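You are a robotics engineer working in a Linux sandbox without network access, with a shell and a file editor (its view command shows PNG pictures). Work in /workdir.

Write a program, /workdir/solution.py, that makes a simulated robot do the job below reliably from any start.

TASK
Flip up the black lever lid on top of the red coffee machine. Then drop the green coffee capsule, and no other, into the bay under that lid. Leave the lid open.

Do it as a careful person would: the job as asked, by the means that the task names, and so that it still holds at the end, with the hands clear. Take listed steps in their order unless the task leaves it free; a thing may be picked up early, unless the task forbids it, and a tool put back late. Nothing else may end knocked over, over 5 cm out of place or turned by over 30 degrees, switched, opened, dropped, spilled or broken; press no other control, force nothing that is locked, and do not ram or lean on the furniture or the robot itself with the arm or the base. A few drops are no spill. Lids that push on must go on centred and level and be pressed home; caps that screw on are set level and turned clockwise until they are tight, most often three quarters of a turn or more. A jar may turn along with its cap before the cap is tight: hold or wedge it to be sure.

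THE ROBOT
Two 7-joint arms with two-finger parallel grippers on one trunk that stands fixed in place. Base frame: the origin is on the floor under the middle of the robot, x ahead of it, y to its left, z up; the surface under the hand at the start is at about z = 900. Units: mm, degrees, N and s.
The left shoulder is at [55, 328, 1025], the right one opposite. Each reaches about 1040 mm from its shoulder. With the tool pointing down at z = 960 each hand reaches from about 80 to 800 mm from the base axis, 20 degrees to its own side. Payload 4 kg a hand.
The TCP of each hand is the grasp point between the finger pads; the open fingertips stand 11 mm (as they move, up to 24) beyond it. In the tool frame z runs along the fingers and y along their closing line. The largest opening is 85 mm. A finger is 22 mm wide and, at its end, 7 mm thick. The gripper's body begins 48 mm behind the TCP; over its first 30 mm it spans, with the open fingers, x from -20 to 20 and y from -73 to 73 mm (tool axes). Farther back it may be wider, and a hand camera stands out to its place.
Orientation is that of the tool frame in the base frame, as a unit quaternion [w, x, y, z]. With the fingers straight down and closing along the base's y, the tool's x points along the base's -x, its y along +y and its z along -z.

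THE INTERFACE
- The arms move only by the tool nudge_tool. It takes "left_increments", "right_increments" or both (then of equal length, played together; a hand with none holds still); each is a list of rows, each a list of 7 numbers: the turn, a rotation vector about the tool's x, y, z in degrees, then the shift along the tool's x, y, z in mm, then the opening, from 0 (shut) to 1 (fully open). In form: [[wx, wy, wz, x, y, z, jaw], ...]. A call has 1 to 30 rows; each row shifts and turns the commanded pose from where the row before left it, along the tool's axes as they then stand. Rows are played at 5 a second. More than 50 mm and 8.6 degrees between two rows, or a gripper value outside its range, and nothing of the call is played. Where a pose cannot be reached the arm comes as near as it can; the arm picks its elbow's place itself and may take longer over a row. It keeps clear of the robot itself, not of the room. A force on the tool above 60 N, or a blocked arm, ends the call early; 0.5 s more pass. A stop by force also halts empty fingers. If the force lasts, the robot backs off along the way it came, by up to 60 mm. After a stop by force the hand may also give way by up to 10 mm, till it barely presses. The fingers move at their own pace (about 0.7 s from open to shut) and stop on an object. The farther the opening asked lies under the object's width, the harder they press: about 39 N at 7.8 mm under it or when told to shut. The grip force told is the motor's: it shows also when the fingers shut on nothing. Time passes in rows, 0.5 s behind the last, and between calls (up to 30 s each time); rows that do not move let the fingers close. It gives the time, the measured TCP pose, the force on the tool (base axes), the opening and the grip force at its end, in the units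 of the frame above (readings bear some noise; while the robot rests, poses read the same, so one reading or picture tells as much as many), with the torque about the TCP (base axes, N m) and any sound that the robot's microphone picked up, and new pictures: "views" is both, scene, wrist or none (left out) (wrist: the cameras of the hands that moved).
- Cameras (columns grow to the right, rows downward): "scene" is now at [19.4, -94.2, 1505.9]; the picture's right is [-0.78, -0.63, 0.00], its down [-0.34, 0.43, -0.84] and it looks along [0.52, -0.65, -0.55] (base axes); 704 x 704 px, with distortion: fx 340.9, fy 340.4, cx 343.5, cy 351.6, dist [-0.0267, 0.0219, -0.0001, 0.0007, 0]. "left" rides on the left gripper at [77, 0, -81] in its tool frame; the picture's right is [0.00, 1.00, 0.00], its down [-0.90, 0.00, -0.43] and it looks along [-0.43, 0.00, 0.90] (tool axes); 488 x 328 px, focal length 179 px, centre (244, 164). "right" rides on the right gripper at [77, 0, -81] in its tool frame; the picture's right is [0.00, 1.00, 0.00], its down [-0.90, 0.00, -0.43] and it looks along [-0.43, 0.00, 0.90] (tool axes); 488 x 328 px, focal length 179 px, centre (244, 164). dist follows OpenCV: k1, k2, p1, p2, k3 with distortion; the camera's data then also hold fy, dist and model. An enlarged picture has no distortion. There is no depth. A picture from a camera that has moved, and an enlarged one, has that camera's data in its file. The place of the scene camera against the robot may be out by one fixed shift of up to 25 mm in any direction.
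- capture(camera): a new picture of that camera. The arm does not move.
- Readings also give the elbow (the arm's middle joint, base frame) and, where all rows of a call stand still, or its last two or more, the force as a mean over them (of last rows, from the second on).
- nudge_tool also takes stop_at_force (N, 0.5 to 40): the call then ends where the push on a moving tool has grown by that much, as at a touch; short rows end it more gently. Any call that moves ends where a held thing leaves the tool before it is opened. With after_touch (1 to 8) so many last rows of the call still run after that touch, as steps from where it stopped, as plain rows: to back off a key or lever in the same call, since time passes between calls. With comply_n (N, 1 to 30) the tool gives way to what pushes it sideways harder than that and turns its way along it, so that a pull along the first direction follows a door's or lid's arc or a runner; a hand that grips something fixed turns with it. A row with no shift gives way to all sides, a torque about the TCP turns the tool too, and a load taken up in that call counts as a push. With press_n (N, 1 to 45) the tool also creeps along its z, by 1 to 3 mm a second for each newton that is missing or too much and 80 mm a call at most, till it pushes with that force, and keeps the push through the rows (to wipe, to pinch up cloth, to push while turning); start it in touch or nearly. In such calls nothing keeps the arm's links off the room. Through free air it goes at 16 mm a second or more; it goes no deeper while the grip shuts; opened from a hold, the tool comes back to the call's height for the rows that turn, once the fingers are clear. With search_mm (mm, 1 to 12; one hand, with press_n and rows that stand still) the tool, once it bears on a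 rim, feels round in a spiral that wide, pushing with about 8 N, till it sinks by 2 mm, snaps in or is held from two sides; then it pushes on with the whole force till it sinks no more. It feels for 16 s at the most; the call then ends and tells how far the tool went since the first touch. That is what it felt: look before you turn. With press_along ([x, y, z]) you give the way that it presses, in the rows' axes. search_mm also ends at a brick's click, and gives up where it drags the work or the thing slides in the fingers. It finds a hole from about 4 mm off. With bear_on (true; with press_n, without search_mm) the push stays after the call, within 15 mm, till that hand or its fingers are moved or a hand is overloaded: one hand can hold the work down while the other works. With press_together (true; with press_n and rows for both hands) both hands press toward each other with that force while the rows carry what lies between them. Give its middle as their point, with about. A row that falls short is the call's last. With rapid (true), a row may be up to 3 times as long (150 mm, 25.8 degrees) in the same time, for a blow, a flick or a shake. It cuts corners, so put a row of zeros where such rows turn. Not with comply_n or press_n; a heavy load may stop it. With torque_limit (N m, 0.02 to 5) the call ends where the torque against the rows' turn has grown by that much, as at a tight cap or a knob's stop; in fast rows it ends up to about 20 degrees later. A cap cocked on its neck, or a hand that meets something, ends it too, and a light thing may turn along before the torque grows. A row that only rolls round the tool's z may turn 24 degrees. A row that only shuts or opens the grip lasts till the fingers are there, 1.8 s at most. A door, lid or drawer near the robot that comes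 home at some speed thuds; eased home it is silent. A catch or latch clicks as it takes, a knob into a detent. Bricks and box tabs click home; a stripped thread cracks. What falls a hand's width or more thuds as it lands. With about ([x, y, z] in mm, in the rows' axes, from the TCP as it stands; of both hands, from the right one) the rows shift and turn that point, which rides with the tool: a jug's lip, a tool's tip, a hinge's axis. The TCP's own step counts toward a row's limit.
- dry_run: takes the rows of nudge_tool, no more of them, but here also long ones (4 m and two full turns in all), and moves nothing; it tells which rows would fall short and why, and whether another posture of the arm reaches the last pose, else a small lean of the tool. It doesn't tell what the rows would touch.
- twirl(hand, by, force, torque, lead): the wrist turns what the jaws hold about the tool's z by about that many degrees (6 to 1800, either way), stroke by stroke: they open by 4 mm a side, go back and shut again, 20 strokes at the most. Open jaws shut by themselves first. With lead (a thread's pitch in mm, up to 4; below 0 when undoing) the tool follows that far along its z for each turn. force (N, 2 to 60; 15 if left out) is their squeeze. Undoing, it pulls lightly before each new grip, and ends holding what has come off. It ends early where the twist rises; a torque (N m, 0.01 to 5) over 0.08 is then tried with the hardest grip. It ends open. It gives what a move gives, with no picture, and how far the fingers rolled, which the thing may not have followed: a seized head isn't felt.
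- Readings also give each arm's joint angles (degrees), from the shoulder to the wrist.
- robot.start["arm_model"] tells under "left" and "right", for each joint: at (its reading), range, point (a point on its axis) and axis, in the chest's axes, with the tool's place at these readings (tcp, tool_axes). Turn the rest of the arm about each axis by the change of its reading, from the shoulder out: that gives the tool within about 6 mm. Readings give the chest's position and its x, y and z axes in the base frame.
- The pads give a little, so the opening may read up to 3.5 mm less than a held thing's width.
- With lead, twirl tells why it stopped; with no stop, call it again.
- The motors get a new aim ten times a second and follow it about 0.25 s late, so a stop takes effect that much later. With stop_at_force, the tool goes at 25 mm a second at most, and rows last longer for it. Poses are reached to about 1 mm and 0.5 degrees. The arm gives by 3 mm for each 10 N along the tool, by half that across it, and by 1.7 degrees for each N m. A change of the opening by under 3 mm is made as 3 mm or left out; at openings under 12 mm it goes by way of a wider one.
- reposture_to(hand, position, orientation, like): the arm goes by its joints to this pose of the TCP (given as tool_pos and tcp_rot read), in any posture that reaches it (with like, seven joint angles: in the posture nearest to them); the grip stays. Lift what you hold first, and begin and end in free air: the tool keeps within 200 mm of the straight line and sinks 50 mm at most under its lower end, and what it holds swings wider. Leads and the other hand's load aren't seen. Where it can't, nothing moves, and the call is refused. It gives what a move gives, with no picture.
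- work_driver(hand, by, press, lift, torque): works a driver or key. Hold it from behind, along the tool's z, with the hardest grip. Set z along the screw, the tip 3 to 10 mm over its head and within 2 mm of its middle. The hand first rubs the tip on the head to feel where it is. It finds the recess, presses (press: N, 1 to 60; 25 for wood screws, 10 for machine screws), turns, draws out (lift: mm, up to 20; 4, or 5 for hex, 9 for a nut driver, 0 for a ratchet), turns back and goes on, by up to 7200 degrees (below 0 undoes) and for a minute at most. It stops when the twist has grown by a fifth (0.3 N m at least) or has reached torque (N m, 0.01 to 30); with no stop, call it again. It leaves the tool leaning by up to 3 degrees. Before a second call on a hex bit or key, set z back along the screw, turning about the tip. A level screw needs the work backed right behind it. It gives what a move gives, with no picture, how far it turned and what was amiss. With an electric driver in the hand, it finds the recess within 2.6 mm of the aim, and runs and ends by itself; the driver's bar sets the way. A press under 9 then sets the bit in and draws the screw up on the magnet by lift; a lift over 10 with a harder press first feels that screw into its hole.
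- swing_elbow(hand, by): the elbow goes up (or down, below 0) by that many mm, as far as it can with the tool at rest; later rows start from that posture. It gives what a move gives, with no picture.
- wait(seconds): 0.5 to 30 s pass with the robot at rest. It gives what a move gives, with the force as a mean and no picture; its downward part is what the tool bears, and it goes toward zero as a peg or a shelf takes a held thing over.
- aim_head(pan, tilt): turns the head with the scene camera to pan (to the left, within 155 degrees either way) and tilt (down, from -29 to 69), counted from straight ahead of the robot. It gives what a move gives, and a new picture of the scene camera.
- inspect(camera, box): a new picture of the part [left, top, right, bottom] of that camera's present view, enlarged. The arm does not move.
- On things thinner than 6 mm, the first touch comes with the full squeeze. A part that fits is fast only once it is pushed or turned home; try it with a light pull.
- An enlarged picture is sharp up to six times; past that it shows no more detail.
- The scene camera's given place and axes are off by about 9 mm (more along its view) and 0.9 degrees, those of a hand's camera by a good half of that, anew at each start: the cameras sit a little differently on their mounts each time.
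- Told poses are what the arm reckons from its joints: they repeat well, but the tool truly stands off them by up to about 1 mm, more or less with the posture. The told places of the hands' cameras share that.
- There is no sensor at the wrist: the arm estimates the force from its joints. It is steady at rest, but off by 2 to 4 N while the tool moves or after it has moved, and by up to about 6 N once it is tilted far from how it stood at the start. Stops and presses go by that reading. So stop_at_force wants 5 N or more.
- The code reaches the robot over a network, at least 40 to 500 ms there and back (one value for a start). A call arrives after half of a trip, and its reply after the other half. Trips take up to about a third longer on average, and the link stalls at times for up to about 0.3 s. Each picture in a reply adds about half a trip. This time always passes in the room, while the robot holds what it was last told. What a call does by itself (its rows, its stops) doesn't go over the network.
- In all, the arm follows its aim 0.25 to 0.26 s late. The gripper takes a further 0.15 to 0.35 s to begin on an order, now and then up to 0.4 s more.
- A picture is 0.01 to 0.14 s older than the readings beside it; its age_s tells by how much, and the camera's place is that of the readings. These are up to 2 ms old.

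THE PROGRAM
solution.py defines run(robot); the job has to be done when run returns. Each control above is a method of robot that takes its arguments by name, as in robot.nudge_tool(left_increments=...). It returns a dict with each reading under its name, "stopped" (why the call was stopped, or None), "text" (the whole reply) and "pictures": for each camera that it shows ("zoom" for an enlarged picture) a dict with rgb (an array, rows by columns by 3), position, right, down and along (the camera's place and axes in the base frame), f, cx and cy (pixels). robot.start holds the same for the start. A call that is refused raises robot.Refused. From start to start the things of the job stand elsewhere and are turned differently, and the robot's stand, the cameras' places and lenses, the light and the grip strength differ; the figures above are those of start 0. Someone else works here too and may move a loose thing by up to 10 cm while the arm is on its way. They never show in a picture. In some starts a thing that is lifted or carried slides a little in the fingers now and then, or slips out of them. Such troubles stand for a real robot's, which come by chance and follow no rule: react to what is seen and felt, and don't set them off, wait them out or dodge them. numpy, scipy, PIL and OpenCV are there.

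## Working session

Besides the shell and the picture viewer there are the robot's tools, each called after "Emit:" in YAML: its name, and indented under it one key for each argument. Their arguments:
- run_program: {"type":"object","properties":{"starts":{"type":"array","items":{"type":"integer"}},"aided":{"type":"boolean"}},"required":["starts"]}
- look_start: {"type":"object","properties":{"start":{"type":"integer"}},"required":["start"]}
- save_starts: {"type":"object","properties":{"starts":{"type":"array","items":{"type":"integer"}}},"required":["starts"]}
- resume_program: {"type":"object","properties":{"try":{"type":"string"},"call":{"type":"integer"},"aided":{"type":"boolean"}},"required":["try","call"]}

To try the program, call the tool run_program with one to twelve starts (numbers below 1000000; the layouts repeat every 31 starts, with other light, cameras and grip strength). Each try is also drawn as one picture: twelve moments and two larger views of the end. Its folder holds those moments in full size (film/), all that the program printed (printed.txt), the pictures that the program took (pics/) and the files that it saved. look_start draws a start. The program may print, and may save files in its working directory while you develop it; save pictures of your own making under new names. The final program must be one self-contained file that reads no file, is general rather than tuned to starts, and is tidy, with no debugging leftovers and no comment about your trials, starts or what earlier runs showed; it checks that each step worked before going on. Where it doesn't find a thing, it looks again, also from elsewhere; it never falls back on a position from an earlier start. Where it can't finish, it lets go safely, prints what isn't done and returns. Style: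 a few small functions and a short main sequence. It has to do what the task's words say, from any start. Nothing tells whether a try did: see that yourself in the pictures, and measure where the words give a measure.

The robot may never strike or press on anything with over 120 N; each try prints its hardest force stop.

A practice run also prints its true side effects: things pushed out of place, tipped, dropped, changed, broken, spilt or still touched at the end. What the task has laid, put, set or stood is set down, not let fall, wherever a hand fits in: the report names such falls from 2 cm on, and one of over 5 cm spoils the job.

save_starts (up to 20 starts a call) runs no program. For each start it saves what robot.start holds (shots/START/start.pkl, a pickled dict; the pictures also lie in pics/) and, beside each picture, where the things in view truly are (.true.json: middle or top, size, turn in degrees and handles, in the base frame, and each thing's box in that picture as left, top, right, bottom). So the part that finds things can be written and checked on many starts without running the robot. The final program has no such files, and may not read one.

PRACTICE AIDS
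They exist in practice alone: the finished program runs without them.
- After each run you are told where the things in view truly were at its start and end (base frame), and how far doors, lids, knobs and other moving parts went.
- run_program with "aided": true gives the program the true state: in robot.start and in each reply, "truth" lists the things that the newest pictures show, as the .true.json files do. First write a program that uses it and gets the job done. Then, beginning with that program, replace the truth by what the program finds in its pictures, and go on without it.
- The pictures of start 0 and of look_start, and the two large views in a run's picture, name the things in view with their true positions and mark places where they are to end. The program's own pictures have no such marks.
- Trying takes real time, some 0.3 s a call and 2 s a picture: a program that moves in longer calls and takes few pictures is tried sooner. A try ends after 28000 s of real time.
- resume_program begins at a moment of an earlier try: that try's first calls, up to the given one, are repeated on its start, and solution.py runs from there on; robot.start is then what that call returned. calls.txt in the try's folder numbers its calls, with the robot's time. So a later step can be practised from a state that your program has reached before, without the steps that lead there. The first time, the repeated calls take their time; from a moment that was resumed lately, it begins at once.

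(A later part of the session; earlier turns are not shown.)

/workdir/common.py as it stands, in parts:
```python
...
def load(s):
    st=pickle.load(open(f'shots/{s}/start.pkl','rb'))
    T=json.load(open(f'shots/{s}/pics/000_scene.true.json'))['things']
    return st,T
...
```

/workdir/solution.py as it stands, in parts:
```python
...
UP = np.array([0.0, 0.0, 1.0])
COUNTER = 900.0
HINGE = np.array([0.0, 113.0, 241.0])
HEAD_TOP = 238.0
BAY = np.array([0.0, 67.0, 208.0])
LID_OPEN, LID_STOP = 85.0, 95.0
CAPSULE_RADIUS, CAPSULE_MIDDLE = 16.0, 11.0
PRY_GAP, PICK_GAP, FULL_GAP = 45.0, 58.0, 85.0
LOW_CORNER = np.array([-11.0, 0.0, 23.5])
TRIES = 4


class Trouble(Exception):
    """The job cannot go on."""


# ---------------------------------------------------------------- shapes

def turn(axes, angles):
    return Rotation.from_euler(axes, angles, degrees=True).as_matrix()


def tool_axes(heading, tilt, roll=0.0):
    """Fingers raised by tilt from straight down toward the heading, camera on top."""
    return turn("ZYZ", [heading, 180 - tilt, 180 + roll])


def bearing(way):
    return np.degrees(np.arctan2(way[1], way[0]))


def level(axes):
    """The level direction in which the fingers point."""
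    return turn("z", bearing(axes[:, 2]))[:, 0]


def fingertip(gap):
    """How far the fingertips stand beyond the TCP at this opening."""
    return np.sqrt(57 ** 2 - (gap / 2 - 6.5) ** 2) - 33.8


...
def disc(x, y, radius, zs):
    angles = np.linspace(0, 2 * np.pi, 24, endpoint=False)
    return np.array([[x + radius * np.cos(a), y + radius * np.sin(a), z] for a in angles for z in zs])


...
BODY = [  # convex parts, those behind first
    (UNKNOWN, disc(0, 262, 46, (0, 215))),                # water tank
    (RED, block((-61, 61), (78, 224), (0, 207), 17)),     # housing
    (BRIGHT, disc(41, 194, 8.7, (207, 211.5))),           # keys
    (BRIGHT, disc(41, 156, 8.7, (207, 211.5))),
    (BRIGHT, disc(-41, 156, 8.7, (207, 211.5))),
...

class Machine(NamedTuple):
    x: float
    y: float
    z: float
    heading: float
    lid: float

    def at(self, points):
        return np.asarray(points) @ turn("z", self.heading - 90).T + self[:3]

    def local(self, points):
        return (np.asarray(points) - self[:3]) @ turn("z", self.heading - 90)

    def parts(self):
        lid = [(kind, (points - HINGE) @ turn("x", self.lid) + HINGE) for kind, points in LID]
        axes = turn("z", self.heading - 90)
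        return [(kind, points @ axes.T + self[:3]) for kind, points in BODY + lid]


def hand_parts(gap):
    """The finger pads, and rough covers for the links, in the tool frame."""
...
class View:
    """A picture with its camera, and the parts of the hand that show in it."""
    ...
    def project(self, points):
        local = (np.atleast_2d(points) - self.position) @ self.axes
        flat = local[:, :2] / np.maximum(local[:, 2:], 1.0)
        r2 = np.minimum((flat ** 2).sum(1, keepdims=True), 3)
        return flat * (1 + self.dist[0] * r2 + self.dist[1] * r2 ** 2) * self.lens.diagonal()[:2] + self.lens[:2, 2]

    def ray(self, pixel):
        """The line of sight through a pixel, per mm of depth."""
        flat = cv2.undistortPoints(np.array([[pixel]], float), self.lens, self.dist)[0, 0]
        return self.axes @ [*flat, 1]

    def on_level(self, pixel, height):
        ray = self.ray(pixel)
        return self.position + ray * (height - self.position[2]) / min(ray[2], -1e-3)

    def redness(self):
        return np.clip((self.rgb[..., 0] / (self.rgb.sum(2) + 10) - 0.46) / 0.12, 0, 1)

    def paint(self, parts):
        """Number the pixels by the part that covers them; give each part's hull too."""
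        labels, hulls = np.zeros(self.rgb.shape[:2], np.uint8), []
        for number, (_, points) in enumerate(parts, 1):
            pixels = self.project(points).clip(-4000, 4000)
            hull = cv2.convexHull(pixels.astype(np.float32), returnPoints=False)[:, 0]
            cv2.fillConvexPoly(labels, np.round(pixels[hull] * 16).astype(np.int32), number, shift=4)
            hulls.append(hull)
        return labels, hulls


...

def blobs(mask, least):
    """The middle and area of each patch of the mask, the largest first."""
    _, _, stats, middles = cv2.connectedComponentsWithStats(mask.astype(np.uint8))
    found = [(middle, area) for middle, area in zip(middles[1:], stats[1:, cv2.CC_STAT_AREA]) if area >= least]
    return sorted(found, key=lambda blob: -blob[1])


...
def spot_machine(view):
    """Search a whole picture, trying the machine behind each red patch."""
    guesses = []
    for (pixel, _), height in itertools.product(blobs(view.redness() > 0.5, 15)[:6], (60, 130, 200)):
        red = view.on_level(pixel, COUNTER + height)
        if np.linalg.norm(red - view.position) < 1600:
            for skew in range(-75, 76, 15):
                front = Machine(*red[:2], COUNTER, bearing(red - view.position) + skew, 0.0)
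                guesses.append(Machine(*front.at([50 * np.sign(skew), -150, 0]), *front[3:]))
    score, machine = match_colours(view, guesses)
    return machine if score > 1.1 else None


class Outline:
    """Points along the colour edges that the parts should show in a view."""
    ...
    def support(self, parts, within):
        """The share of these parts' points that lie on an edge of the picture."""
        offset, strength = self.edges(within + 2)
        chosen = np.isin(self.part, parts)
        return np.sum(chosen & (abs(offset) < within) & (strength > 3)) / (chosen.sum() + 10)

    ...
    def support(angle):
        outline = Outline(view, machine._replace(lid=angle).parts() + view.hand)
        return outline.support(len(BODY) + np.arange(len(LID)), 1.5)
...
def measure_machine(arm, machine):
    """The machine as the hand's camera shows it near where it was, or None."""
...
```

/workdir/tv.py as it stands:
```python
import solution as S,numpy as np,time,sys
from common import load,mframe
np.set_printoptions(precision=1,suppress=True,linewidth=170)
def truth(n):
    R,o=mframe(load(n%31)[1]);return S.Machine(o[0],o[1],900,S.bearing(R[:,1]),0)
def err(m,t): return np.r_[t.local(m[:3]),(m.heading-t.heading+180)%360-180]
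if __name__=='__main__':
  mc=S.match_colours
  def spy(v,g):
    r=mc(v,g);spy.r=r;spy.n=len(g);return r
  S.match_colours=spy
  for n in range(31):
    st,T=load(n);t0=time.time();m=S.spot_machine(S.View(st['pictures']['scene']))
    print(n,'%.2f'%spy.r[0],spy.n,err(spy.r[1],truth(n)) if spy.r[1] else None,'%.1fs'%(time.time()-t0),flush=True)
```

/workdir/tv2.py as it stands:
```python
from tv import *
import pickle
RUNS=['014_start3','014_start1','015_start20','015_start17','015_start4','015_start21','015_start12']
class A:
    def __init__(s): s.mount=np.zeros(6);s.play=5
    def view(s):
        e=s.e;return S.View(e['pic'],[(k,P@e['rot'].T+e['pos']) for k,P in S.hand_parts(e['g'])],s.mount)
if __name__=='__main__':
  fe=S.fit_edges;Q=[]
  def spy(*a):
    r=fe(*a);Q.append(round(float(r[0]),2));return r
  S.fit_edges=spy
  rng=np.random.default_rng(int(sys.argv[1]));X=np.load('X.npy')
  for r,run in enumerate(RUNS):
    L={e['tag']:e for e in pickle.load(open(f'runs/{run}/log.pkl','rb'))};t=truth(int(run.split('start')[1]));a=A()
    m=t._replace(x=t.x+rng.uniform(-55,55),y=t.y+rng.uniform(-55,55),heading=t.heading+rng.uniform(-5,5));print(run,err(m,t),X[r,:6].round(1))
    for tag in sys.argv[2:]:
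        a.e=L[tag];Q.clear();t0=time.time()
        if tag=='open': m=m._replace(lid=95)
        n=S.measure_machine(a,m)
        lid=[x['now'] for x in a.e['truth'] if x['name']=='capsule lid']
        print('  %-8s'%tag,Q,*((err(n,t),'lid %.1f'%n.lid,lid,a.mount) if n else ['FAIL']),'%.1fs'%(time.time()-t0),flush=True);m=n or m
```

```bash
cd /workdir; python - <<'E'
s=open('solution.py').read()
s=s.replace('''def blobs(mask, least):
    """The middle and area of each patch of the mask, the largest first."""
    _, _, stats, middles = cv2.connectedComponentsWithStats(mask.astype(np.uint8))
    found = [(middle, area) for middle, area in zip(middles[1:], stats[1:, cv2.CC_STAT_AREA]) if area >= least]
    return sorted(found, key=lambda blob: -blob[1])
''','''def patches(mask):
    """The convex hull of each patch of the mask, the largest first."""
    joined = cv2.morphologyEx(mask.astype(np.uint8), cv2.MORPH_CLOSE, np.ones((5, 5)))
    contours = cv2.findContours(joined, cv2.RETR_EXTERNAL, cv2.CHAIN_APPROX_SIMPLE)[0]
    hulls = [cv2.convexHull(contour).astype(np.float32) for contour in contours]
    return sorted((hull for hull in hulls if cv2.contourArea(hull) > 12), key=cv2.contourArea, reverse=True)


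def middle(hull):
    moments = cv2.moments(hull)
    return np.array([moments["m10"], moments["m01"]]) / moments["m00"]
''')
s=s.replace('''    for (pixel, _), height in itertools.product(blobs(view.redness() > 0.5, 15)[:6], (60, 130, 200)):
        red = view.on_level(pixel, COUNTER + height)''','''    for hull, height in itertools.product(patches(view.redness() > 0.5)[:6], (60, 130, 200)):
        red = view.on_level(middle(hull), COUNTER + height)''')
s=s.replace('''    def paint(self, parts):''','''    def green_patches(self):
        return patches(self.rgb[..., 1] > 1.2 * self.rgb[..., ::2].max(2) + 3)

    def paint(self, parts):''')
s=s.replace("CAPSULE_RADIUS, CAPSULE_MIDDLE = 16.0, 11.0\n","")
s=s.replace('''

class Machine(NamedTuple)''','''CAPSULE = np.vstack([disc(0, 0, 16, (0,)), disc(0, 0, 10, (26,))])


class Machine(NamedTuple)''')
s+='''

def stands_there(view, machine):
    return Outline(view, machine.parts() + view.hand).support(range(len(BODY)), 2.5) > 0.55


# ---------------------------------------------------------------- seeing the capsule

def capsules(view, floor):
    """Where green things of a capsule's size and shape would stand on a floor this high."""
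    for hull in view.green_patches():
        foot = view.on_level(middle(hull), floor + 10) - 10 * UP
        if np.linalg.norm(foot - view.position) > 1600:
            continue
        for _ in range(2):
            shape = cv2.convexHull(view.project(CAPSULE + foot).astype(np.float32))
            foot = foot + view.on_level(middle(hull), floor) - view.on_level(middle(shape), floor)
        shared = cv2.intersectConvexConvex(hull, shape)[0]
        if shared > 0.5 * (cv2.contourArea(hull) + cv2.contourArea(shape) - shared):
            yield foot


def capsule_near(view, place, within):
    feet = [foot for foot in capsules(view, place[2]) if np.linalg.norm(foot - place) < within]
    return min(feet, key=lambda foot: np.linalg.norm(foot - place), default=None)


def held_capsule(arm):
    """The middle of the held capsule's rim in the tool frame; raises Slipped if none is held."""
    view = arm.view()
    expected = arm.position + arm.axes @ HELD_RIM
    depth = (expected - view.position) @ view.axes[:, 2]
    for hull in view.green_patches()[:1]:
        rim = view.position + depth * view.ray(middle(hull))
        if arm.opening > 20 and np.linalg.norm(rim - expected) < 25:
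            return (rim - arm.position) @ arm.axes
    raise Slipped("the capsule is not between the fingers")


# ---------------------------------------------------------------- the arm

class Arm:
    def __init__(self, robot, side):
        self.robot, self.side, self.readings = robot, side, dict(robot.start)
        self.model = {key: np.array(value, float) for key, value in robot.start["arm_model"][side].items()}
        self.chest = np.array(robot.start["chest position"], float)
        self.shoulder = self.chest + self.model["point"][1]
        self.gap = FULL_GAP
        self.mount, self.play = np.zeros(6), 5.0

    position = property(lambda self: self.read("tool_pos"))
    axes = property(lambda self: Rotation.from_quat(np.roll(self.read("tcp_rot"), -1)).as_matrix())
    opening = property(lambda self: float(self.read("opening")))

    def read(self, name):
        return np.array(self.readings[f"{self.side}_{name}"], float)

    def view(self):
        self.readings.update(self.robot.capture(camera=self.side))
        hand = [(kind, points @ self.axes.T + self.position) for kind, points in hand_parts(self.opening)]
        return View(self.readings["pictures"][self.side], hand, self.mount)

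    def forward(self, joints):
        """The TCP, the tool's axes and the elbow at these joint angles."""
        turns = Rotation.from_rotvec(self.model["axis"] * np.radians(joints - self.model["at"])[:, None])
        shift, axes, points = self.chest, np.eye(3), []
        for point, rotation in zip(self.model["point"], turns.as_matrix()):
            points.append(shift + axes @ point)
            axes = axes @ rotation
            shift = points[-1] - axes @ point
        return shift + axes @ self.model["tcp"], axes @ self.model["tool_axes"].T, points[3]

    def posture(self, position, axes):
        """Cost and joint angles of a posture with a high elbow, free joints and a short way to it."""
        now, (low, high) = self.read("joint angles"), self.model["range"].T

        def faults(joints):
            tcp, tool, elbow = self.forward(joints)
            return np.concatenate([
                tcp - position, 300 * Rotation.from_matrix(tool @ axes.T).as_rotvec(),
                [(self.shoulder[2] + 430 - elbow[2]) / 80],
                3 * ((2 * joints - low - high) / (high - low)) ** 5, (joints - now) / 90,
                joints[[2, 4]] / 70])

        seeds = [now] + [[base, 10, 0, 90, 0, wrist, 0] for base in range(-120, 121, 60) for wrist in (-40, 40)]
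        fits = [least_squares(faults, np.clip(seed, low + 2, high - 2), bounds=(low + 1, high - 1), max_nfev=80)
                for seed in seeds]
        best = min(fits, key=lambda fit: fit.cost)
        return best.cost, best.x

    def note(self, reply):
        """Take in a move's reply; True if the move ran to its end."""
        self.readings.update(reply)
        if reply["stopped"]:
            print("STOP", reply["stopped"], self.opening, reply["time_s"])
        if self.gap == 0 and self.opening < 20:
            raise Slipped("the fingers are empty")
        return not reply["stopped"]

    def go(self, position, axes):
        """Go through free air in short hops, each in a chosen posture."""
        start, first, last = self.position, self.read("joint angles"), self.posture(position, axes)[1]
        hops = int(abs(last - first).max() // 45) + 1
        for share in np.arange(1, hops + 1) / hops:
            joints = first + share * (last - first)
            orientation = Rotation.from_matrix(axes if share == 1 else self.forward(joints)[1]).as_quat()
            try:
                reply = self.robot.reposture_to(hand=self.side, position=(start + share * (position - start)).tolist(),
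                                                orientation=np.roll(orientation, 1).tolist(), like=joints.tolist())
            except self.robot.Refused as why:
                print("REFUSED", why)
                continue
            if not self.note(reply):
                raise Trouble(f"the arm was stopped: {reply['stopped']}")
        print("go", hops, last.round(), self.read("joint angles").round(), self.read("elbow").round(), (self.position - position).round(1), self.readings["time_s"])
        if np.linalg.norm(self.position - position) > 5 or np.trace(self.axes.T @ axes) < 2.99:
            self.slide([position], axes)
        if np.linalg.norm(self.position - position) > 10:
            raise Trouble("the hand does not get to its place")

    def slide(self, path, axes=None, step=20, **options):
        """Move the TCP along straight lines, turning it to these axes; True if nothing stopped it."""
        position, tool, rows = self.position, self.axes, []
        for target in path:
            spin = Rotation.from_matrix(np.eye(3) if axes is None else tool.T @ axes).as_rotvec(degrees=True)
            count = int(max(np.linalg.norm(target - position) / step, np.linalg.norm(spin) / 3)) + 1
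            for _ in range(count):
                rows.append([*spin / count, *(target - position) @ tool / count, self.gap / FULL_GAP])
                tool = tool @ Rotation.from_rotvec(spin / count, degrees=True).as_matrix()
            position = target
        return all(self.play_rows(rows[i:i + 30], **options) for i in range(0, len(rows), 30))

    def play_rows(self, rows, **options):
        return self.note(self.robot.nudge_tool(**{f"{self.side}_increments": np.array(rows).tolist()}, **options))

    def grip(self, gap):
        self.gap = gap
        self.play_rows([[0] * 6 + [gap / FULL_GAP]] * 5)


# ---------------------------------------------------------------- looking for things

def scene_view(robot):
    return View(robot.capture(camera="scene")["pictures"]["scene"])


def look_around(arm, toward, tilt):
    """Views of both cameras, with the hand raised over one part of the counter after another."""
    for swing in (0, -40, 40, -80, 80):
        heading = toward + swing
        arm.slide([arm.position + max(0, COUNTER + 330 - arm.position[2]) * UP])
        lookout = arm.shoulder + turn("z", heading) @ [330, 0, COUNTER + 340 - arm.shoulder[2]]
        arm.go(lookout, tool_axes(heading, tilt))
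        yield arm.view()
        yield View(arm.robot.aim_head(pan=float(np.clip(heading, -150, 150)), tilt=35)["pictures"]["scene"])


def find_machine(robot, arms):
    pan = robot.start["head pan, tilt"][0]
    arm = arms["left" if pan > 0 else "right"]
    for view in itertools.chain([scene_view(robot)], look_around(arm, pan, 60)):
        machine = spot_machine(view)
        if machine:
            return machine
    raise Trouble("the coffee machine is nowhere to be seen")


def find_capsule(arm, machine):
    """The foot of the green capsule on the counter."""
    first = (look() for look in (arm.view, lambda: scene_view(arm.robot)))
    for view in itertools.chain(first, look_around(arm, bearing(machine.at(BAY) - arm.shoulder), 40)):
        feet = [foot for foot in capsules(view, machine.z) if np.linalg.norm(foot - arm.shoulder) < 900]
        if feet:
            return min(feet, key=lambda foot: np.linalg.norm(foot - machine[:3]))
    raise Trouble("the green capsule is nowhere within reach")


def slant(arm, machine):
    """The angle from the machine's axis to the way from the shoulder to its bay."""
    return np.clip(bearing(BAY - machine.local(arm.shoulder)) - 90, -40, 40)


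def stand_before(arm, machine, place):
    arm.go(machine.at(place), tool_axes(machine.heading + slant(arm, machine) / 2, 55))


def survey(arm, machine, sure=True):
    """Measure the machine from close by; while its place is not sure, from farther off first."""
    further = iter(FAR_PLACES)
    for _ in range(2 * len(FAR_PLACES)):
        place = NEAR_PLACE if sure else next(further, None)
        if place is None:
            break
        stand_before(arm, machine, place)
        seen = measure_machine(arm, machine)
        if seen and sure:
            return seen
        machine, sure = seen or spot_machine(scene_view(arm.robot)) or machine, seen is not None
    raise Trouble("the coffee machine cannot be made out")


# ---------------------------------------------------------------- the job

def lever_lid(arm, machine, twist):
    """Put one finger under the handle bar and the other over the head, twist the hand to
    break the catch without tipping the light machine, and lead the lid up along its arc."""
    entry, twisted = (tool_axes(machine.heading + 35, 80, roll) for roll in (-39, twist - 39))
    corner = np.array([11, -PRY_GAP / 2, fingertip(PRY_GAP)])

    def under_bar(angle, axes):
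        radius = np.interp(angle, (10, 30, 95), (111.5, 106, 100))
        return machine.at(HINGE + np.array([-1, -radius, 0]) @ turn("x", angle)) - axes @ corner

    start, ahead = under_bar(machine.lid - 4.5, entry), level(entry)
    arm.grip(PRY_GAP)
    arm.go(start - 100 * ahead + 50 * UP, entry)
    arm.go(start - 45 * ahead, entry)
    if stands_there(arm.view(), machine):
        arm.slide([start], entry, step=10, stop_at_force=8)
        print("in", (arm.position - start).round(1))
        if np.linalg.norm(arm.position - start) < 6:
            start = arm.position
            arm.slide([start], twisted)
            print("pried", (arm.position - start).round(1), arm.opening, arm.read("ft_force"), arm.read("ft_torque"))
            arc = [under_bar(angle, twisted) for angle in np.linspace(min(machine.lid + 10, 93), 93, 8)]
            if not arm.slide(arc, twisted, step=12, stop_at_force=9) and arm.position[2] < start[2] + 20:
                arm.slide([start], entry)
    arm.slide([arm.position - 110 * ahead])
    arm.grip(FULL_GAP)


def open_lid(arm, machine):
    for attempt in range(TRIES):
        if machine.lid >= LID_OPEN:
            break
        lever_lid(arm, machine, twist=27 + 4 * attempt)
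        machine = survey(arm, machine)
    if machine.lid < LID_OPEN:
        raise Trouble("the lid does not come up")
    return machine


def grasp_position(foot, axes):
    return foot - axes @ HELD_RIM


def pick_capsule(arm, machine, foot):
    """Come down on the capsule, looking at each stage; False if it is no longer where it was."""
    def cost(skew):
        axes = tool_axes(machine.heading + skew, PICK_TILT)
        wrist = np.linalg.norm(grasp_position(foot, axes) - 330 * axes[:, 2] - arm.shoulder)
        return abs(skew) + 5 * max(0, 300 - wrist, wrist - 690)

    axes = tool_axes(machine.heading + min(range(-90, 91, 10), key=cost), PICK_TILT)
    arm.grip(PICK_GAP)
    for rise, back, within in ((190, 30, 45), (55, 30, 8), (0, 0, 5)):
        position = grasp_position(foot, axes) + rise * UP - back * level(axes)
        if rise:
            arm.go(position, axes)
        foot = capsule_near(arm.view(), foot, within) if rise or arm.slide([position], axes, stop_at_force=10) else None
        if foot is None:
            arm.slide([arm.position + (190 - rise) * UP])
            return False
    arm.grip(0)
    held_capsule(arm)
    arm.slide([arm.position + 170 * UP], step=15)
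    return True


def drop_capsule(arm, machine):
    """Lower the held capsule into the bay's mouth and let go; gives the machine as last seen."""
    for _ in range(TRIES):
        axes = tool_axes(machine.heading + slant(arm, machine), DROP_TILT)

        def over_bay(rim, rise):
            position = machine.at(BAY) - axes @ rim
            return np.array([*position[:2], machine.z + HEAD_TOP + 3 + rise - (axes @ LOW_CORNER)[2]])

        arm.go(over_bay(HELD_RIM, 55) - 110 * level(axes), axes)
        if stands_there(arm.view(), machine):
            arm.go(over_bay(held_capsule(arm), 30), axes)
            target = over_bay(held_capsule(arm), 0)
            arm.slide([target + 22 * UP, target], axes, step=8, stop_at_force=8)
            print("down", (arm.position - target).round(1))
            if np.linalg.norm(arm.position - target) < 5:
                arm.grip(46)
                arm.slide([arm.position + 40 * UP])
                return machine
            arm.slide([arm.position + 50 * UP])
        machine = survey(arm, machine)
    raise Trouble("the capsule does not go into the bay")


def in_bay(arm, machine):
    view = arm.view()
    seat = machine.at(BAY + 11 * UP)
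    return any(np.linalg.norm(view.on_level(middle(hull), seat[2]) - seat) < 14 for hull in view.green_patches())


def load_capsule(arm, machine):
    for _ in range(2 * TRIES):
        try:
            if not pick_capsule(arm, machine, find_capsule(arm, machine)):
                continue
            machine = drop_capsule(arm, machine)
        except Slipped as why:
            print(f"Trying again: {why}.")
            arm.grip(PICK_GAP)
            arm.slide([arm.position + max(0, COUNTER + 220 - arm.position[2]) * UP])
        arm.grip(FULL_GAP)
        machine = survey(arm, machine)
        if in_bay(arm, machine):
            return machine
    raise Trouble("the capsule could not be brought to the bay")


def run(robot):
    arms = {side: Arm(robot, side) for side in ("left", "right")}
    machine = find_machine(robot, arms)
    arm = min(arms.values(), key=lambda arm: np.linalg.norm(arm.shoulder - machine[:3]))
    arm.slide([arm.position + max(0, COUNTER + 330 - arm.position[2]) * UP])
    machine = open_lid(arm, survey(arm, machine, sure=False))
    machine = load_capsule(arm, machine)
    machine = open_lid(arm, machine)
    stand_before(arm, machine, FAR_PLACES[0])
    print("Done", machine)
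'''
s=s.replace('''TRIES = 4
''','''PICK_TILT, DROP_TILT = 50.0, 62.0
HELD_RIM = np.array([-25.5, 0.0, 26.5])
NEAR_PLACE = (10, -65, 320)
FAR_PLACES = ((30, -210, 350), (130, -190, 350), (-60, -240, 370))
TRIES = 4
''').replace('''    """The job cannot go on."""
''','''    """The job cannot go on."""


class Slipped(Exception):
    """The capsule is not in the fingers."""
''')
open('solution.py','w').write(s)
E
cat > tv4.py <<'E'
from tv2 import *
import cv2
X=np.load('X.npy')
ic=cv2.intersectConvexConvex;IO=[]
def spy(a,b):
    r=ic(a,b);IO.append(round(r[0]/(cv2.contourArea(a)+cv2.contourArea(b)-r[0]),2));return r
cv2.intersectConvexConvex=spy
for n in range(31):
    st,T=load(n);v=S.View(st['pictures']['scene']);c=[t['centre'] for t in T if t['name']=='coffee capsule' and t['foot_top_z'][0]<903];IO.clear()
    print(n,*[(f-c[0])[:2] if c else f for f in S.capsules(v,900)],IO,end='; ')
for r,run in enumerate(RUNS):
    print('\n',run,end=' ');t=truth(int(run.split('start')[1]));a=A();a.mount=X[r,:6]
    for e in pickle.load(open(f'runs/{run}/log.pkl','rb')):
        a.e=e;c=[x['centre'] for x in e['truth'] if x['name']=='coffee capsule' and not 915<x['centre'][2]<920]
        if not c or e['tag']=='scene': continue
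        c=np.array(c[0]);ah=S.level(e['rot']);loc=lambda p:np.array([(p-c)@ah,(p-c)@np.cross(ah,S.UP)]);IO.clear()
        if e['tag'] in('hover','pregrasp','grasp'): print(e['tag'][:3],*[loc(f) for f in S.capsules(a.view(),900)],IO,end=' ')
        if e['tag'] in('gripped','near','above'):
            a.position,a.axes,a.opening=e['pos'],e['rot'],e['g'];print(e['tag'][:3],S.held_capsule(a)-((c-e['pos'])@e['rot']+13*np.array([-.766,0,.643])),end=' ')
        if e['tag']=='done': v=a.view();print('bay',[loc(v.on_level(S.middle(h),1119)) for h in v.green_patches()])
E
python tv4.py; python tv.py | awk '{printf "%s:%s ", $1,$2}'
```

```text
0 []; 1 [0.46]; 2 [22.3  2.9] [0.59]; 3 [10.1  8. ] [0.68]; 4 [18.4 13.2] [0.75]; 5 [  1.9 -24. ] [0.75]; 6 []; 7 [ 23.1 -15.1] [0.74]; 8 [-16.8  -1.4] [0.78]; 9 [10.7 20.8] [0.75]; 10 [ 20.4 -13.2] [0.64]; 11 [ 8.4 -4.9] [0.74]; 12 [ 20.9 -20.2] [0.63, 0.35]; 13 [-15.2  -4.8] [0.69]; 14 [24.8 -2.7] [0.68]; 15 []; 16 [  8.6 -25.2] [0.72]; 17 []; 18 [ 5.4 -2.7] [0.78]; 19 [-20.5 -15.1] [0.73]; 20 [14.1 11.3] [0.72, 0.46, 0.11]; 21 [15.4 -7.8] [0.69]; 22 [18.5 -0. ] [0.67]; 23 [ 14.2 -32.3] [0.55]; 24 [13.4 -3.4] [0.72]; 25 [-698.1 -584. ] [0.53, 0.11]; 26 [ 6.  -3.4] [0.55]; 27 [  5.5 -21.8] [0.72]; 28 [1.6 2.7] [-365.6 -813.4] [0.64, 0.5]; 29 [ 17.4 -14.4] [0.7]; 30 [ 12.1 -10.6] [0.56, 0.21]; 
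 014_start3 hov [-0.1  0.8] [0.77] pre [-1.   0.1] [0.96] gra [-1.4  0.1] [0.91] gri [-1.9  0.2 -1. ] nea [-0.2  0.7 -1. ] abo [-1.4  1.1 -1. ] bay [array([-2.7,  1.7])]

 014_start1 hov [-0.1 -0.6] [0.72] pre [-0.7 -0.6] [0.86] gra [-1.  -1.1] [0.91] gri [-1.7 -0.8  0. ] nea [-0.5 -0.4 -0.3] abo [-2.1  1.  -1.8] bay [array([-0.7, -0.1])]

 015_start20 hov [-1.1 -0.5] [0.79] pre [-1.3 -0.8] [0.95] gra [-1.7 -0.8] [0.93] gri [-2.6 -1.  -0.4] nea [-2.1  0.1 -0.5] abo [-3.  -0.1 -1.1] bay [array([-2.4,  0.1])]

 015_start17 hov [ 1.9 -0.3] [0.62] pre [ 0.1 -1.3] [0.87] gra [-0.2 -2. ] [0.89] gri [-1.4 -1.4  0.1] nea [-0.2  0.4 -1.7] abo [ 0.8  1.6 -3.8] bay [array([5.3, 2.5])]

 015_start4 hov [ 0.3 -0.2] [0.75] pre [-0.4  0.7] [0.91] gra [0.5 0.5] [0.85] gri [0.9 1.2 0.2] nea [-0.8 -1.3  0.8] abo [-1.  -0.7 -0.3] bay [array([-0.2,  1.5])]

 015_start21 hov [0.  0.1] [0.73] pre [-1.   0.5] [0.88] gra [-1.9  0.2] [0.94] gri [-2.8 -0.3 -0. ] nea [-2.9 -0.1 -0.7] abo [-2.6 -0.  -1.6] bay [array([1.5, 2.4])]

 015_start12 hov [1.  0.2] [0.64] pre [-0.3  0.8] [0.85] gra [1.5 0.4] [0.78] gri [ 0.7 -0.1  0.4] nea [ 0.3 -0.5 -0.2] abo [-1.  -1.  -2.2] bay [array([-1.1,  2.6])]
0:1.54 1:1.56 2:1.61 3:1.59 4:1.63 5:1.56 6:1.60 7:1.60 8:1.60 9:1.64 10:1.58 11:1.61 12:1.60 13:1.62 14:1.56 15:1.55 16:1.60 17:1.61 18:1.56 19:1.58 20:1.28 21:1.62 22:1.63 23:1.56 24:1.60 25:1.58 26:1.58 27:1.60 28:1.57 29:1.62 30:1.58 
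```

```bash
cd /workdir; python - <<'E'
s=open('solution.py').read()
s=s.replace('''    hulls = [cv2.convexHull(contour).astype(np.float32) for contour in contours]
    return sorted((hull for hull in hulls if cv2.contourArea(hull) > 12)''','''    corners = list(itertools.product((-0.5, 0.5), repeat=2))
    hulls = [cv2.convexHull(np.float32(contour + corners).reshape(-1, 2)) for contour in contours]
    return sorted((hull for hull in hulls if cv2.contourArea(hull) > 20)''')
s=s.replace("> 1.2 * self.rgb[..., ::2].max(2) + 3","> 1.15 * self.rgb[..., ::2].max(2) + 3")
open('solution.py','w').write(s)
E
python tv4.py | head -3
```

```text
0 []; 1 [16.2 19.2] [0.59]; 2 [23.2  2.5] [0.83]; 3 [10.6  7.7] [0.86]; 4 [18.5 13.7] [0.89]; 5 [  1.5 -23.6] [0.9]; 6 [0.22]; 7 [ 23.1 -14.7] [0.88]; 8 [-16.9  -1.4] [0.88]; 9 [10.1 20.6] [0.89]; 10 [ 20.6 -13.5] [0.85]; 11 [ 8.2 -5.5] [0.86]; 12 [ 21.  -20.9] [ -58.4 -811.4] [0.84, 0.22, 0.6]; 13 [-15.2  -4.9] [0.87]; 14 [24.6 -2.3] [0.86]; 15 []; 16 [  9.  -25.5] [0.88]; 17 []; 18 [ 6.3 -2.5] [0.87]; 19 [-20.6 -15.4] [0.87]; 20 [14.3 11.4] [ 747.1 -227.2] [0.87, 0.6, 0.37]; 21 [15.4 -7.9] [0.85]; 22 [18.3 -0.8] [0.85, 0.28]; 23 [ 14.2 -32.1] [0.75]; 24 [14.  -3.5] [0.9]; 25 [-698.4 -585.2] [0.62, 0.35]; 26 [ 6.3 -3.6] [0.74]; 27 [  5.8 -21.8] [0.89]; 28 [-363.6 -816.7] [2.  2.3] [0.62, 0.28, 0.84]; 29 [ 17.  -14.6] [0.88]; 30 [-187.8 -841. ] [ 12.5 -10.6] [0.61, 0.8]; 
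 014_start3 hov [-0.1  0.2] [0.97] pre [-0.9  0.2] [0.88] gra [-1.1  0. ] [0.83] gri [-1.7  0.2 -1. ] nea [-0.   0.9 -0.9] abo [-1.3  1.1 -1. ] bay [array([-2.9,  1.9])]
```

Emit:
run_program:
  starts: [31,51,43]

```text
start 31: the program ran to its end; ended at 106 s after 54 calls; force stops 0; side effects: none; picture: runs/016_start31/film.png
truly, at the start (base frame, mm): capsule lid middle [523.0, -720.0, 1142.0], turned to -0.0 degrees (shut 0.0, open 95.0); coffee capsule middle [138.0, -633.0, 913.0], turned 89.0 degrees; coffee capsule middle [173.0, -822.0, 917.0], turned -84.0 degrees; coffee capsule middle [133.0, -827.0, 917.0], turned -84.0 degrees; capsule box middle [155.0, -844.0, 942.0], turned 6.0 degrees; coffee capsule middle [177.0, -862.0, 917.0], turned -84.0 degrees; coffee capsule middle [137.0, -866.0, 917.0], turned -84.0 degrees; kitchen roll middle [71.0, -999.0, 1045.0], turned -84.0 degrees; beige pot middle [252.0, -1000.0, 1003.0], turned -84.0 degrees; oven function dial middle [423.0, 161.0, 785.0], turned to 0.0 degrees (shut 0.0, open 180.0); front left hob knob middle [432.0, 82.0, 783.0], turned to 0.0 degrees (shut 0.0, open 270.0); capsule coffee machine middle [567.0, -816.0, 1019.0], turned -156.0 degrees; coffee machine power key middle [548.0, -871.0, 1110.0], slid to -0.0 (shut 0.0, open 3.0)
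truly, at the end (base frame, mm): capsule lid middle [554.0, -788.0, 1209.0], turned to 95.0 degrees (shut 0.0, open 95.0); coffee capsule middle [533.0, -738.0, 1121.0], turned 66.0 degrees; capsule bay top [532.0, -740.0, 1108.0], turned -156.0 degrees; oven function dial middle [423.0, 161.0, 785.0], turned to 0.0 degrees (shut 0.0, open 180.0); capsule coffee machine middle [567.0, -816.0, 1019.0], turned -156.0 degrees; coffee machine power key middle [548.0, -871.0, 1110.0], slid to -0.0 (shut 0.0, open 3.0); front left hob knob middle [432.0, 82.0, 783.0], turned to 0.0 degrees (shut 0.0, open 270.0)
truly, parts that move: capsule lid turns from 0 (shut) to 95 (open) degrees: -0 at the start, -0 to 95 on the way, 95 at the end; oven function dial turns from 0 (shut) to 180 (open) degrees: 0 at the start, 0 to 0 on the way, 0 at the end; front left hob knob turns from 0 (shut) to 270 (open) degrees: 0 at the start, 0 to 0 on the way, 0 at the end; coffee machine power key slides from 0 (shut) to 3 (open) mm: -0 at the start, -0 to -0 on the way, -0 at the end; coffee machine lungo key slides from 0 (shut) to 3 (open) mm: -0 at the start, -0 to -0 on the way, -0 at the end; coffee machine espresso key slides from 0 (shut) to 3 (open) mm: -0 at the start, -0 to -0 on the way, -0 at the end; pan cupboard door turns from 0 (shut) to 92 (open) degrees: 0 at the start, 0 to 0 on the way, 0 at the end
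go 2 [-35. -23. -27. 107.  33.  56. -56.] [-36. -24. -27. 108.  32.  56. -56.] [ -82. -236. 1410.] [-0.3 -0.1 -0.1] 11.4
go 1 [-36.  -4. -14. 103.  41.  39. -54.] [-36.  -4. -14. 103.  40.  39. -54.] [  30. -314. 1444.] [-0.3 -0.6  0.2] 14.3
go 2 [-70. -10.  -3. 139.  58. -43.  -4.] [-65. -10.   0. 139.  58. -42.  -3.] [  23. -262. 1438.] [-0.1 -0.   0.1] 23.8
go 1 [-74.   5. -18. 139.  35. -47.  20.] [-73.   5. -16. 139.  35. -47.  20.] [  64. -362. 1444.] [ 0.3 -0.  -0.1] 26.4
in [-0.4  0.1 -0.1]
pried [ 0.5 -0.5  7.2] 45.1 [ 2.  -2.2  9.9] [0.29 0.33 0.08]
go 2 [-52.  -5. -29. 103.  39.  38. -53.] [-51.  -5. -28. 103.  40.  38. -54.] [  31. -304. 1444.] [0.6 0.1 0.2] 49.4
go 2 [-32. -26.   4. 102.   5.  63.  -5.] [-31. -26.   5. 102.   6.  63.  -6.] [ -99. -241. 1404.] [0.1 0.5 0.1] 56.0
go 3 [-27. -31.  75. 113. -21.  72.  91.] [-26. -33.  74. 113. -19.  71.  89.] [-147. -240. 1380.] [-0.6  0.4  0.4] 68.4
go 1 [ -8. -33. 101. 130. -23.  50. 110.] [ -8. -36.  99. 130. -20.  48. 107.] [-179. -309. 1371.] [ 0.2 -0.2  0.1] 71.5
go 2 [-46. -10.  -3. 114.  -8.  14.   8.] [-47. -10.  -4. 114.  -8.  14.   8.] [   7. -281. 1439.] [0.5 0.2 0.2] 87.1
go 1 [-43.   6.  -2. 103.  -3.   8.   4.] [-43.   6.  -2. 104.  -4.   8.   4.] [  91. -367. 1443.] [ 0.9  0.1 -0.5] 89.7
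down [-1.   0.1 -0.4]
go 2 [-37.  -5. -15. 103.  42.  39. -55.] [-33.  -5. -12. 104.  42.  39. -56.] [  26. -314. 1444.] [-0.3 -0.1 -0.4] 102.7
go 1 [-28. -20. -22. 107.  38.  57. -60.] [-27. -20. -22. 107.  38.  57. -60.] [ -74. -268. 1419.] [-0.6  0.3  0.7] 106.2
Done Machine(x=np.float64(505.8189194164786), y=np.float64(-679.7350976097929), z=np.float64(899.125349804223), heading=np.float64(-65.81779775394557), lid=np.float64(96.7958692339802))

start 51: the program ran to its end; ended at 110 s after 59 calls; force stops 0; side effects: none; picture: runs/016_start51/film.png
truly, at the start (base frame, mm): capsule lid middle [169.0, 887.0, 1142.0], turned to -0.0 degrees (shut 0.0, open 95.0); coffee capsule middle [577.0, 535.0, 913.0], turned -49.0 degrees; capsule coffee machine middle [209.0, 984.0, 1019.0], turned -23.0 degrees; oven temperature dial middle [-83.0, 587.0, 785.0], turned to 0.0 degrees (shut 0.0, open 300.0); front right hob knob middle [-132.0, 530.0, 783.0], turned to 0.0 degrees (shut 0.0, open 270.0)
truly, at the end (base frame, mm): capsule lid middle [197.0, 956.0, 1209.0], turned to 95.0 degrees (shut 0.0, open 95.0); coffee capsule middle [173.0, 904.0, 1121.0], turned -40.0 degrees; capsule bay top [177.0, 907.0, 1108.0], turned -23.0 degrees; coffee machine lungo key middle [248.0, 973.0, 1110.0], slid to -0.0 (shut 0.0, open 3.0); coffee machine espresso key middle [174.0, 1004.0, 1110.0], slid to -0.0 (shut 0.0, open 3.0); capsule coffee machine middle [209.0, 984.0, 1019.0], turned -23.0 degrees; coffee machine power key middle [262.0, 1008.0, 1110.0], slid to -0.0 (shut 0.0, open 3.0)
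truly, parts that move: capsule lid turns from 0 (shut) to 95 (open) degrees: -0 at the start, -0 to 95 on the way, 95 at the end; oven temperature dial turns from 0 (shut) to 300 (open) degrees: 0 at the start, 0 to 0 on the way, 0 at the end; front right hob knob turns from 0 (shut) to 270 (open) degrees: 0 at the start, 0 to 0 on the way, 0 at the end; coffee machine power key slides from 0 (shut) to 3 (open) mm: -0 at the start, -0 to -0 on the way, -0 at the end; coffee machine lungo key slides from 0 (shut) to 3 (open) mm: -0 at the start, -0 to -0 on the way, -0 at the end; coffee machine espresso key slides from 0 (shut) to 3 (open) mm: -0 at the start, -0 to -0 on the way, -0 at the end
go 3 [-68. -38.  12. 114.  -1.  48.  10.] [-68. -38.  12. 115.  -1.  48.  10.] [ -40.   94. 1359.] [ 0.1 -0.  -0.4] 13.6
go 1 [-67. -15.  16. 111. -11.  30.  18.] [-64. -15.  19. 111.  -9.  30.  17.] [   8.  237. 1432.] [-0.3  0.4 -0.7] 16.3
go 3 [-39.  -1. -11. 130. -88. -72.  12.] [-36.  -1.  -8. 130. -88. -72.  13.] [  51.  330. 1445.] [ 0.6 -0.5  0.2] 27.9
go 1 [-47.   9.  -8. 133. -74. -67.  -1.] [-46.   8.  -6. 133. -74. -66.  -1.] [  99.  377. 1441.] [0.1 0.1 0.2] 30.1
in [-0.5 -0.1 -0.3]
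pried [-1.5  0.3  6.5] 46.4 [-4.6 -1.8 11.7] [ 0.29 -0.33 -0.45]
STOP stopped in row 15 (left hand): the force on the tool changed by as much as was asked; the commanded pose now lies on the row's line, as far along as the tool got 45.1 43.1
go 3 [-80. -14.   7. 111. -20.  31.  27.] [-78. -14.   8. 111. -20.  31.  27.] [  33.  229. 1432.] [ 0.2  0.6 -0.3] 55.6
go 3 [ 15.  16.   7.  93.  52.  67. -96.] [ 14.  16.   6.  93.  52.  67. -96.] [ 175.  306. 1429.] [ 0.3  0.  -0.2] 67.9
go 1 [  18.   26.   16.  107.   60.   48. -115.] [  18.   26.   16.  107.   60.   47. -115.] [ 241.  276. 1401.] [-0.5 -0.2 -0.7] 70.4
go 1 [ 13.   9.  12. 103.  53.  59. -93.] [ 15.   9.  15. 103.  53.  59. -93.] [ 124.  318. 1440.] [-0.3  0.   0.5] 76.1
go 1 [  17.   20.   19.  118.   67.   43. -119.] [  16.   20.   18.  118.   67.   44. -120.] [ 204.  294. 1418.] [-0.3  0.  -0.1] 78.8
go 2 [-43. -19.  25. 119.  43.  20. -39.] [-43. -18.  25. 118.  42.  21. -38.] [ -40.  245. 1425.] [-0.2  0.   0.1] 92.4
go 2 [-68.   1.  12. 109. -10.   8.  10.] [-62.   1.  17. 109. -12.   8.  13.] [  59.  340. 1445.] [ 0.3  0.5 -0.1] 97.4
down [-0.2 -0.9  0.2]
go 1 [-65. -16.  17. 111. -10.  30.  18.] [-65. -16.  18. 111.  -9.  30.  17.] [   7.  231. 1430.] [ 0.2 -0.3  0.8] 107.4
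go 1 [-81. -36.   9. 114. -12.  48.  22.] [-79. -36.  10. 115. -10.  48.  20.] [   6.   88. 1365.] [ 0.4 -0.9  0.2] 110.3
Done Machine(x=np.float64(151.7770622324447), y=np.float64(846.4817628022996), z=np.float64(899.881570211473), heading=np.float64(67.68403017727671), lid=np.float64(95.2391170652093))

start 43: the program ran to its end; ended at 122 s after 66 calls; force stops 0; side effects: none; picture: runs/016_start43/film.png
truly, at the start (base frame, mm): capsule lid middle [887.0, -133.0, 1142.0], turned to -0.0 degrees (shut 0.0, open 95.0); coffee capsule middle [359.0, -465.0, 913.0], turned 136.0 degrees; back left hob knob middle [331.0, 358.0, 783.0], turned to 0.0 degrees (shut 0.0, open 270.0); front left hob knob middle [282.0, 401.0, 783.0], turned to 0.0 degrees (shut 0.0, open 270.0); back right hob knob middle [488.0, 218.0, 783.0], turned to 0.0 degrees (shut 0.0, open 270.0); coffee capsule middle [669.0, -473.0, 917.0], turned -42.0 degrees; oven function dial middle [222.0, 454.0, 785.0], turned to 0.0 degrees (shut 0.0, open 180.0); coffee capsule middle [696.0, -444.0, 917.0], turned -42.0 degrees; capsule box middle [698.0, -472.0, 942.0], turned 48.0 degrees; front right hob knob middle [536.0, 175.0, 783.0], turned to 0.0 degrees (shut 0.0, open 270.0); coffee capsule middle [699.0, -500.0, 917.0], turned -42.0 degrees; coffee capsule middle [726.0, -470.0, 917.0], turned -42.0 degrees
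truly, at the end (base frame, mm): capsule lid middle [956.0, -163.0, 1209.0], turned to 95.0 degrees (shut 0.0, open 95.0); coffee capsule middle [909.0, -146.0, 1121.0], turned -126.0 degrees; capsule bay top [908.0, -141.0, 1108.0], turned -114.0 degrees; back left hob knob middle [331.0, 358.0, 783.0], turned to 0.0 degrees (shut 0.0, open 270.0); front left hob knob middle [282.0, 401.0, 783.0], turned to 0.0 degrees (shut 0.0, open 270.0); back right hob knob middle [488.0, 218.0, 783.0], turned to 0.0 degrees (shut 0.0, open 270.0); oven function dial middle [222.0, 454.0, 785.0], turned to 0.0 degrees (shut 0.0, open 180.0); front right hob knob middle [536.0, 175.0, 783.0], turned to 0.0 degrees (shut 0.0, open 270.0); capsule coffee machine middle [984.0, -175.0, 1019.0], turned -114.0 degrees; coffee machine power key middle [1007.0, -229.0, 1110.0], slid to -0.0 (shut 0.0, open 3.0)
truly, parts that move: capsule lid turns from 0 (shut) to 95 (open) degrees: -0 at the start, -0 to 95 on the way, 95 at the end; back left hob knob turns from 0 (shut) to 270 (open) degrees: 0 at the start, 0 to 0 on the way, 0 at the end; front left hob knob turns from 0 (shut) to 270 (open) degrees: 0 at the start, 0 to 0 on the way, 0 at the end; back right hob knob turns from 0 (shut) to 270 (open) degrees: 0 at the start, 0 to 0 on the way, 0 at the end; oven function dial turns from 0 (shut) to 180 (open) degrees: 0 at the start, 0 to 0 on the way, 0 at the end; front right hob knob turns from 0 (shut) to 270 (open) degrees: 0 at the start, 0 to 0 on the way, 0 at the end; coffee machine power key slides from 0 (shut) to 3 (open) mm: -0 at the start, -0 to -0 on the way, -0 at the end; coffee machine lungo key slides from 0 (shut) to 3 (open) mm: -0 at the start, -0 to -0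 on the way, -0 at the end
go 4 [ 25.  23. -26.  66.  59.  64. -66.] [ 26.  23. -24.  66.  58.  64. -66.] [ 209. -263. 1413.] [ 0.1 -0.3 -0.1] 19.4
go 1 [ 28.  32.   0.  54.  36.  50. -47.] [ 28.  32.   1.  54.  36.  49. -46.] [ 261. -227. 1380.] [ 0.3 -0.1 -0.7] 22.5
go 2 [ 34.  19.  24. 107.   4. -25.  28.] [ 33.  19.  23. 107.   4. -25.  28.] [ 181. -258. 1421.] [-0. -0.  0.] 31.6
go 1 [ 22.  29.  11. 100.  -2. -29.  35.] [ 23.  29.  11. 100.  -1. -29.  35.] [ 252. -256. 1392.] [ 0.1 -0.4 -0.5] 33.4
in [-0.2 -0.7  0.2]
pried [0.7 0.9 6.2] 45.6 [-0.1 -3.2  3.2] [ 0.2  -0.38  0.22]
go 2 [ 36.  32.  15.  56.  25.  47. -42.] [ 36.  32.  16.  55.  24.  47. -41.] [ 246. -202. 1380.] [ 0.1  0.3 -0.1] 55.0
go 2 [ 30. -26.   7. 102.  11.  64. -12.] [ 31. -26.   7. 102.  12.  64. -13.] [ -95. -431. 1403.] [-0.3 -0.1  0.3] 61.5
go 1 [ -6. -26.   9. 102.  13.  65. -13.] [ -7. -26.   9. 102.  12.  65. -13.] [-125. -314. 1402.] [-0.  -0.3 -0.1] 66.8
go 3 [  24.    1.   -3.  111.   46.   90. -120.] [  16.    2.  -10.  111.   46.   90. -120.] [  71. -332. 1445.] [-0.3 -0.3  0.1] 77.5
go 1 [  35.   14.   10.  127.   49.   69. -139.] [  35.   14.   10.  127.   49.   69. -139.] [ 146. -277. 1433.] [-0.2 -0.2  0.2] 79.9
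go 1 [  46.    2.    7.  111.   41.   97. -128.] [  42.    2.    3.  111.   41.   98. -128.] [  74. -325. 1445.] [-0.2  0.3 -0.2] 85.4
go 1 [  58.   15.   23.  126.   39.   72. -141.] [  57.   15.   22.  126.   39.   72. -142.] [ 125. -241. 1431.] [ 0.   0.2 -0.3] 88.2
go 3 [  4.  24. -14.  76.  19.  20. -15.] [  4.  24. -14.  76.  18.  20. -15.] [ 229. -324. 1410.] [ 0.3  0.3 -0.5] 105.7
go 1 [11. 40. -4. 52.  5. 26. -3.] [11. 40. -4. 52.  6. 26. -3.] [ 328. -284. 1346.] [ 0.2 -0.   0.5] 108.4
down [-0.2  0.2 -1.1]
go 1 [ 35.  32.  14.  56.  26.  47. -42.] [ 36.  32.  15.  56.  24.  47. -41.] [ 245. -204. 1381.] [-0.1 -0.2  0.4] 119.0
go 1 [ 53.  18.  16.  72.  39.  54. -58.] [ 53.  18.  16.  72.  39.  54. -57.] [ 144. -229. 1424.] [-0.9 -0.1 -0.2] 121.9
Done Machine(x=np.float64(847.5961715030135), y=np.float64(-114.57793522271581), z=np.float64(899.5562838563808), heading=np.float64(-23.62773217739267), lid=np.float64(96.79952082733853))
```

View /workdir/runs/016_start43/film.png

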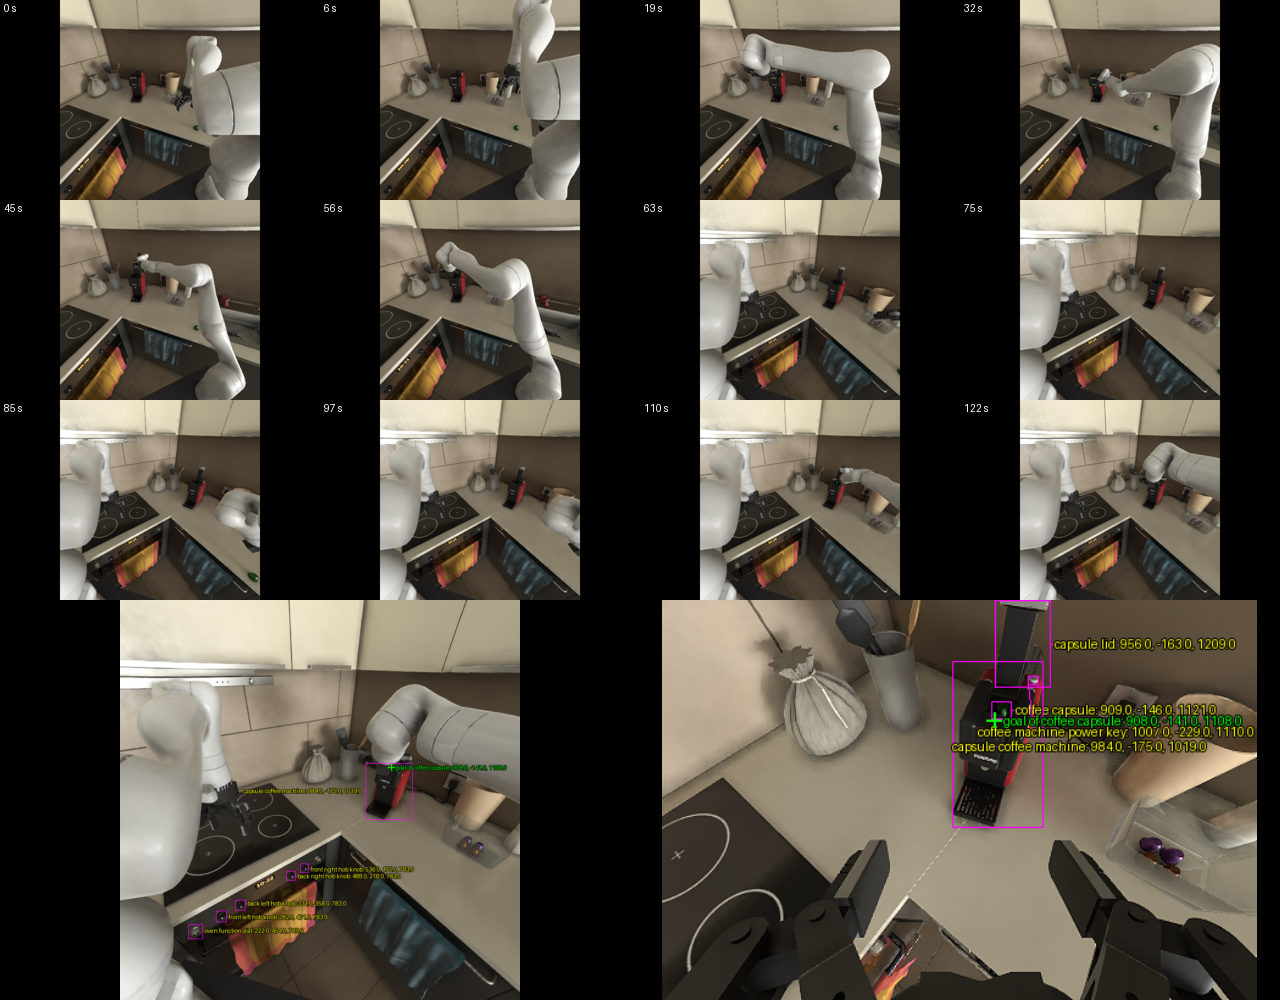

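```bash
cd /workdir; ls runs/016_start43 runs/016_start43/pics | head -60; python - <<'E'
s=open('solution.py').read()
s=s.replace('''        print("go", hops, last.round(), self.read("joint angles").round(), self.read("elbow").round(), (self.position - position).round(1), self.readings["time_s"])
''','''        if self.read("elbow")[2] < 1270 or abs(last - self.read("joint angles")).max() > 25: print("go", hops, last.round(), self.read("joint angles").round(), self.read("elbow").round(), (self.position - position).round(1), self.readings["time_s"])
''')
s=s.replace('''        if foot is None:
            arm.slide''','''        if foot is None:
            print("moved at", rise)
            arm.slide''').replace('print("Done", machine)','print("Done", np.round(machine, 1))')
open('solution.py','w').write(s)
E
```

```text
runs/016_start43:
calls.txt
film
film.png
pics
printed.txt
solution.py

runs/016_start43/pics:
000_left.json
000_left.png
000_right.json
000_right.png
000_scene.json
000_scene.png
001_scene.json
001_scene.png
010_right.json
010_right.png
012_right.json
012_right.png
019_right.json
019_right.png
030_right.json
030_right.png
031_right.json
031_right.png
032_scene.json
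032_scene.png
037_right.json
037_right.png
038_scene.json
038_scene.png
041_right.json
041_right.png
048_right.json
048_right.png
051_right.json
051_right.png
053_right.json
053_right.png
057_right.json
057_right.png
059_right.json
059_right.png
062_right.json
062_right.png
064_right.json
064_right.png
071_right.json
071_right.png
072_right.json
072_right.png
074_right.json
074_right.png
082_right.json
082_right.png
083_right.json
083_right.png
```

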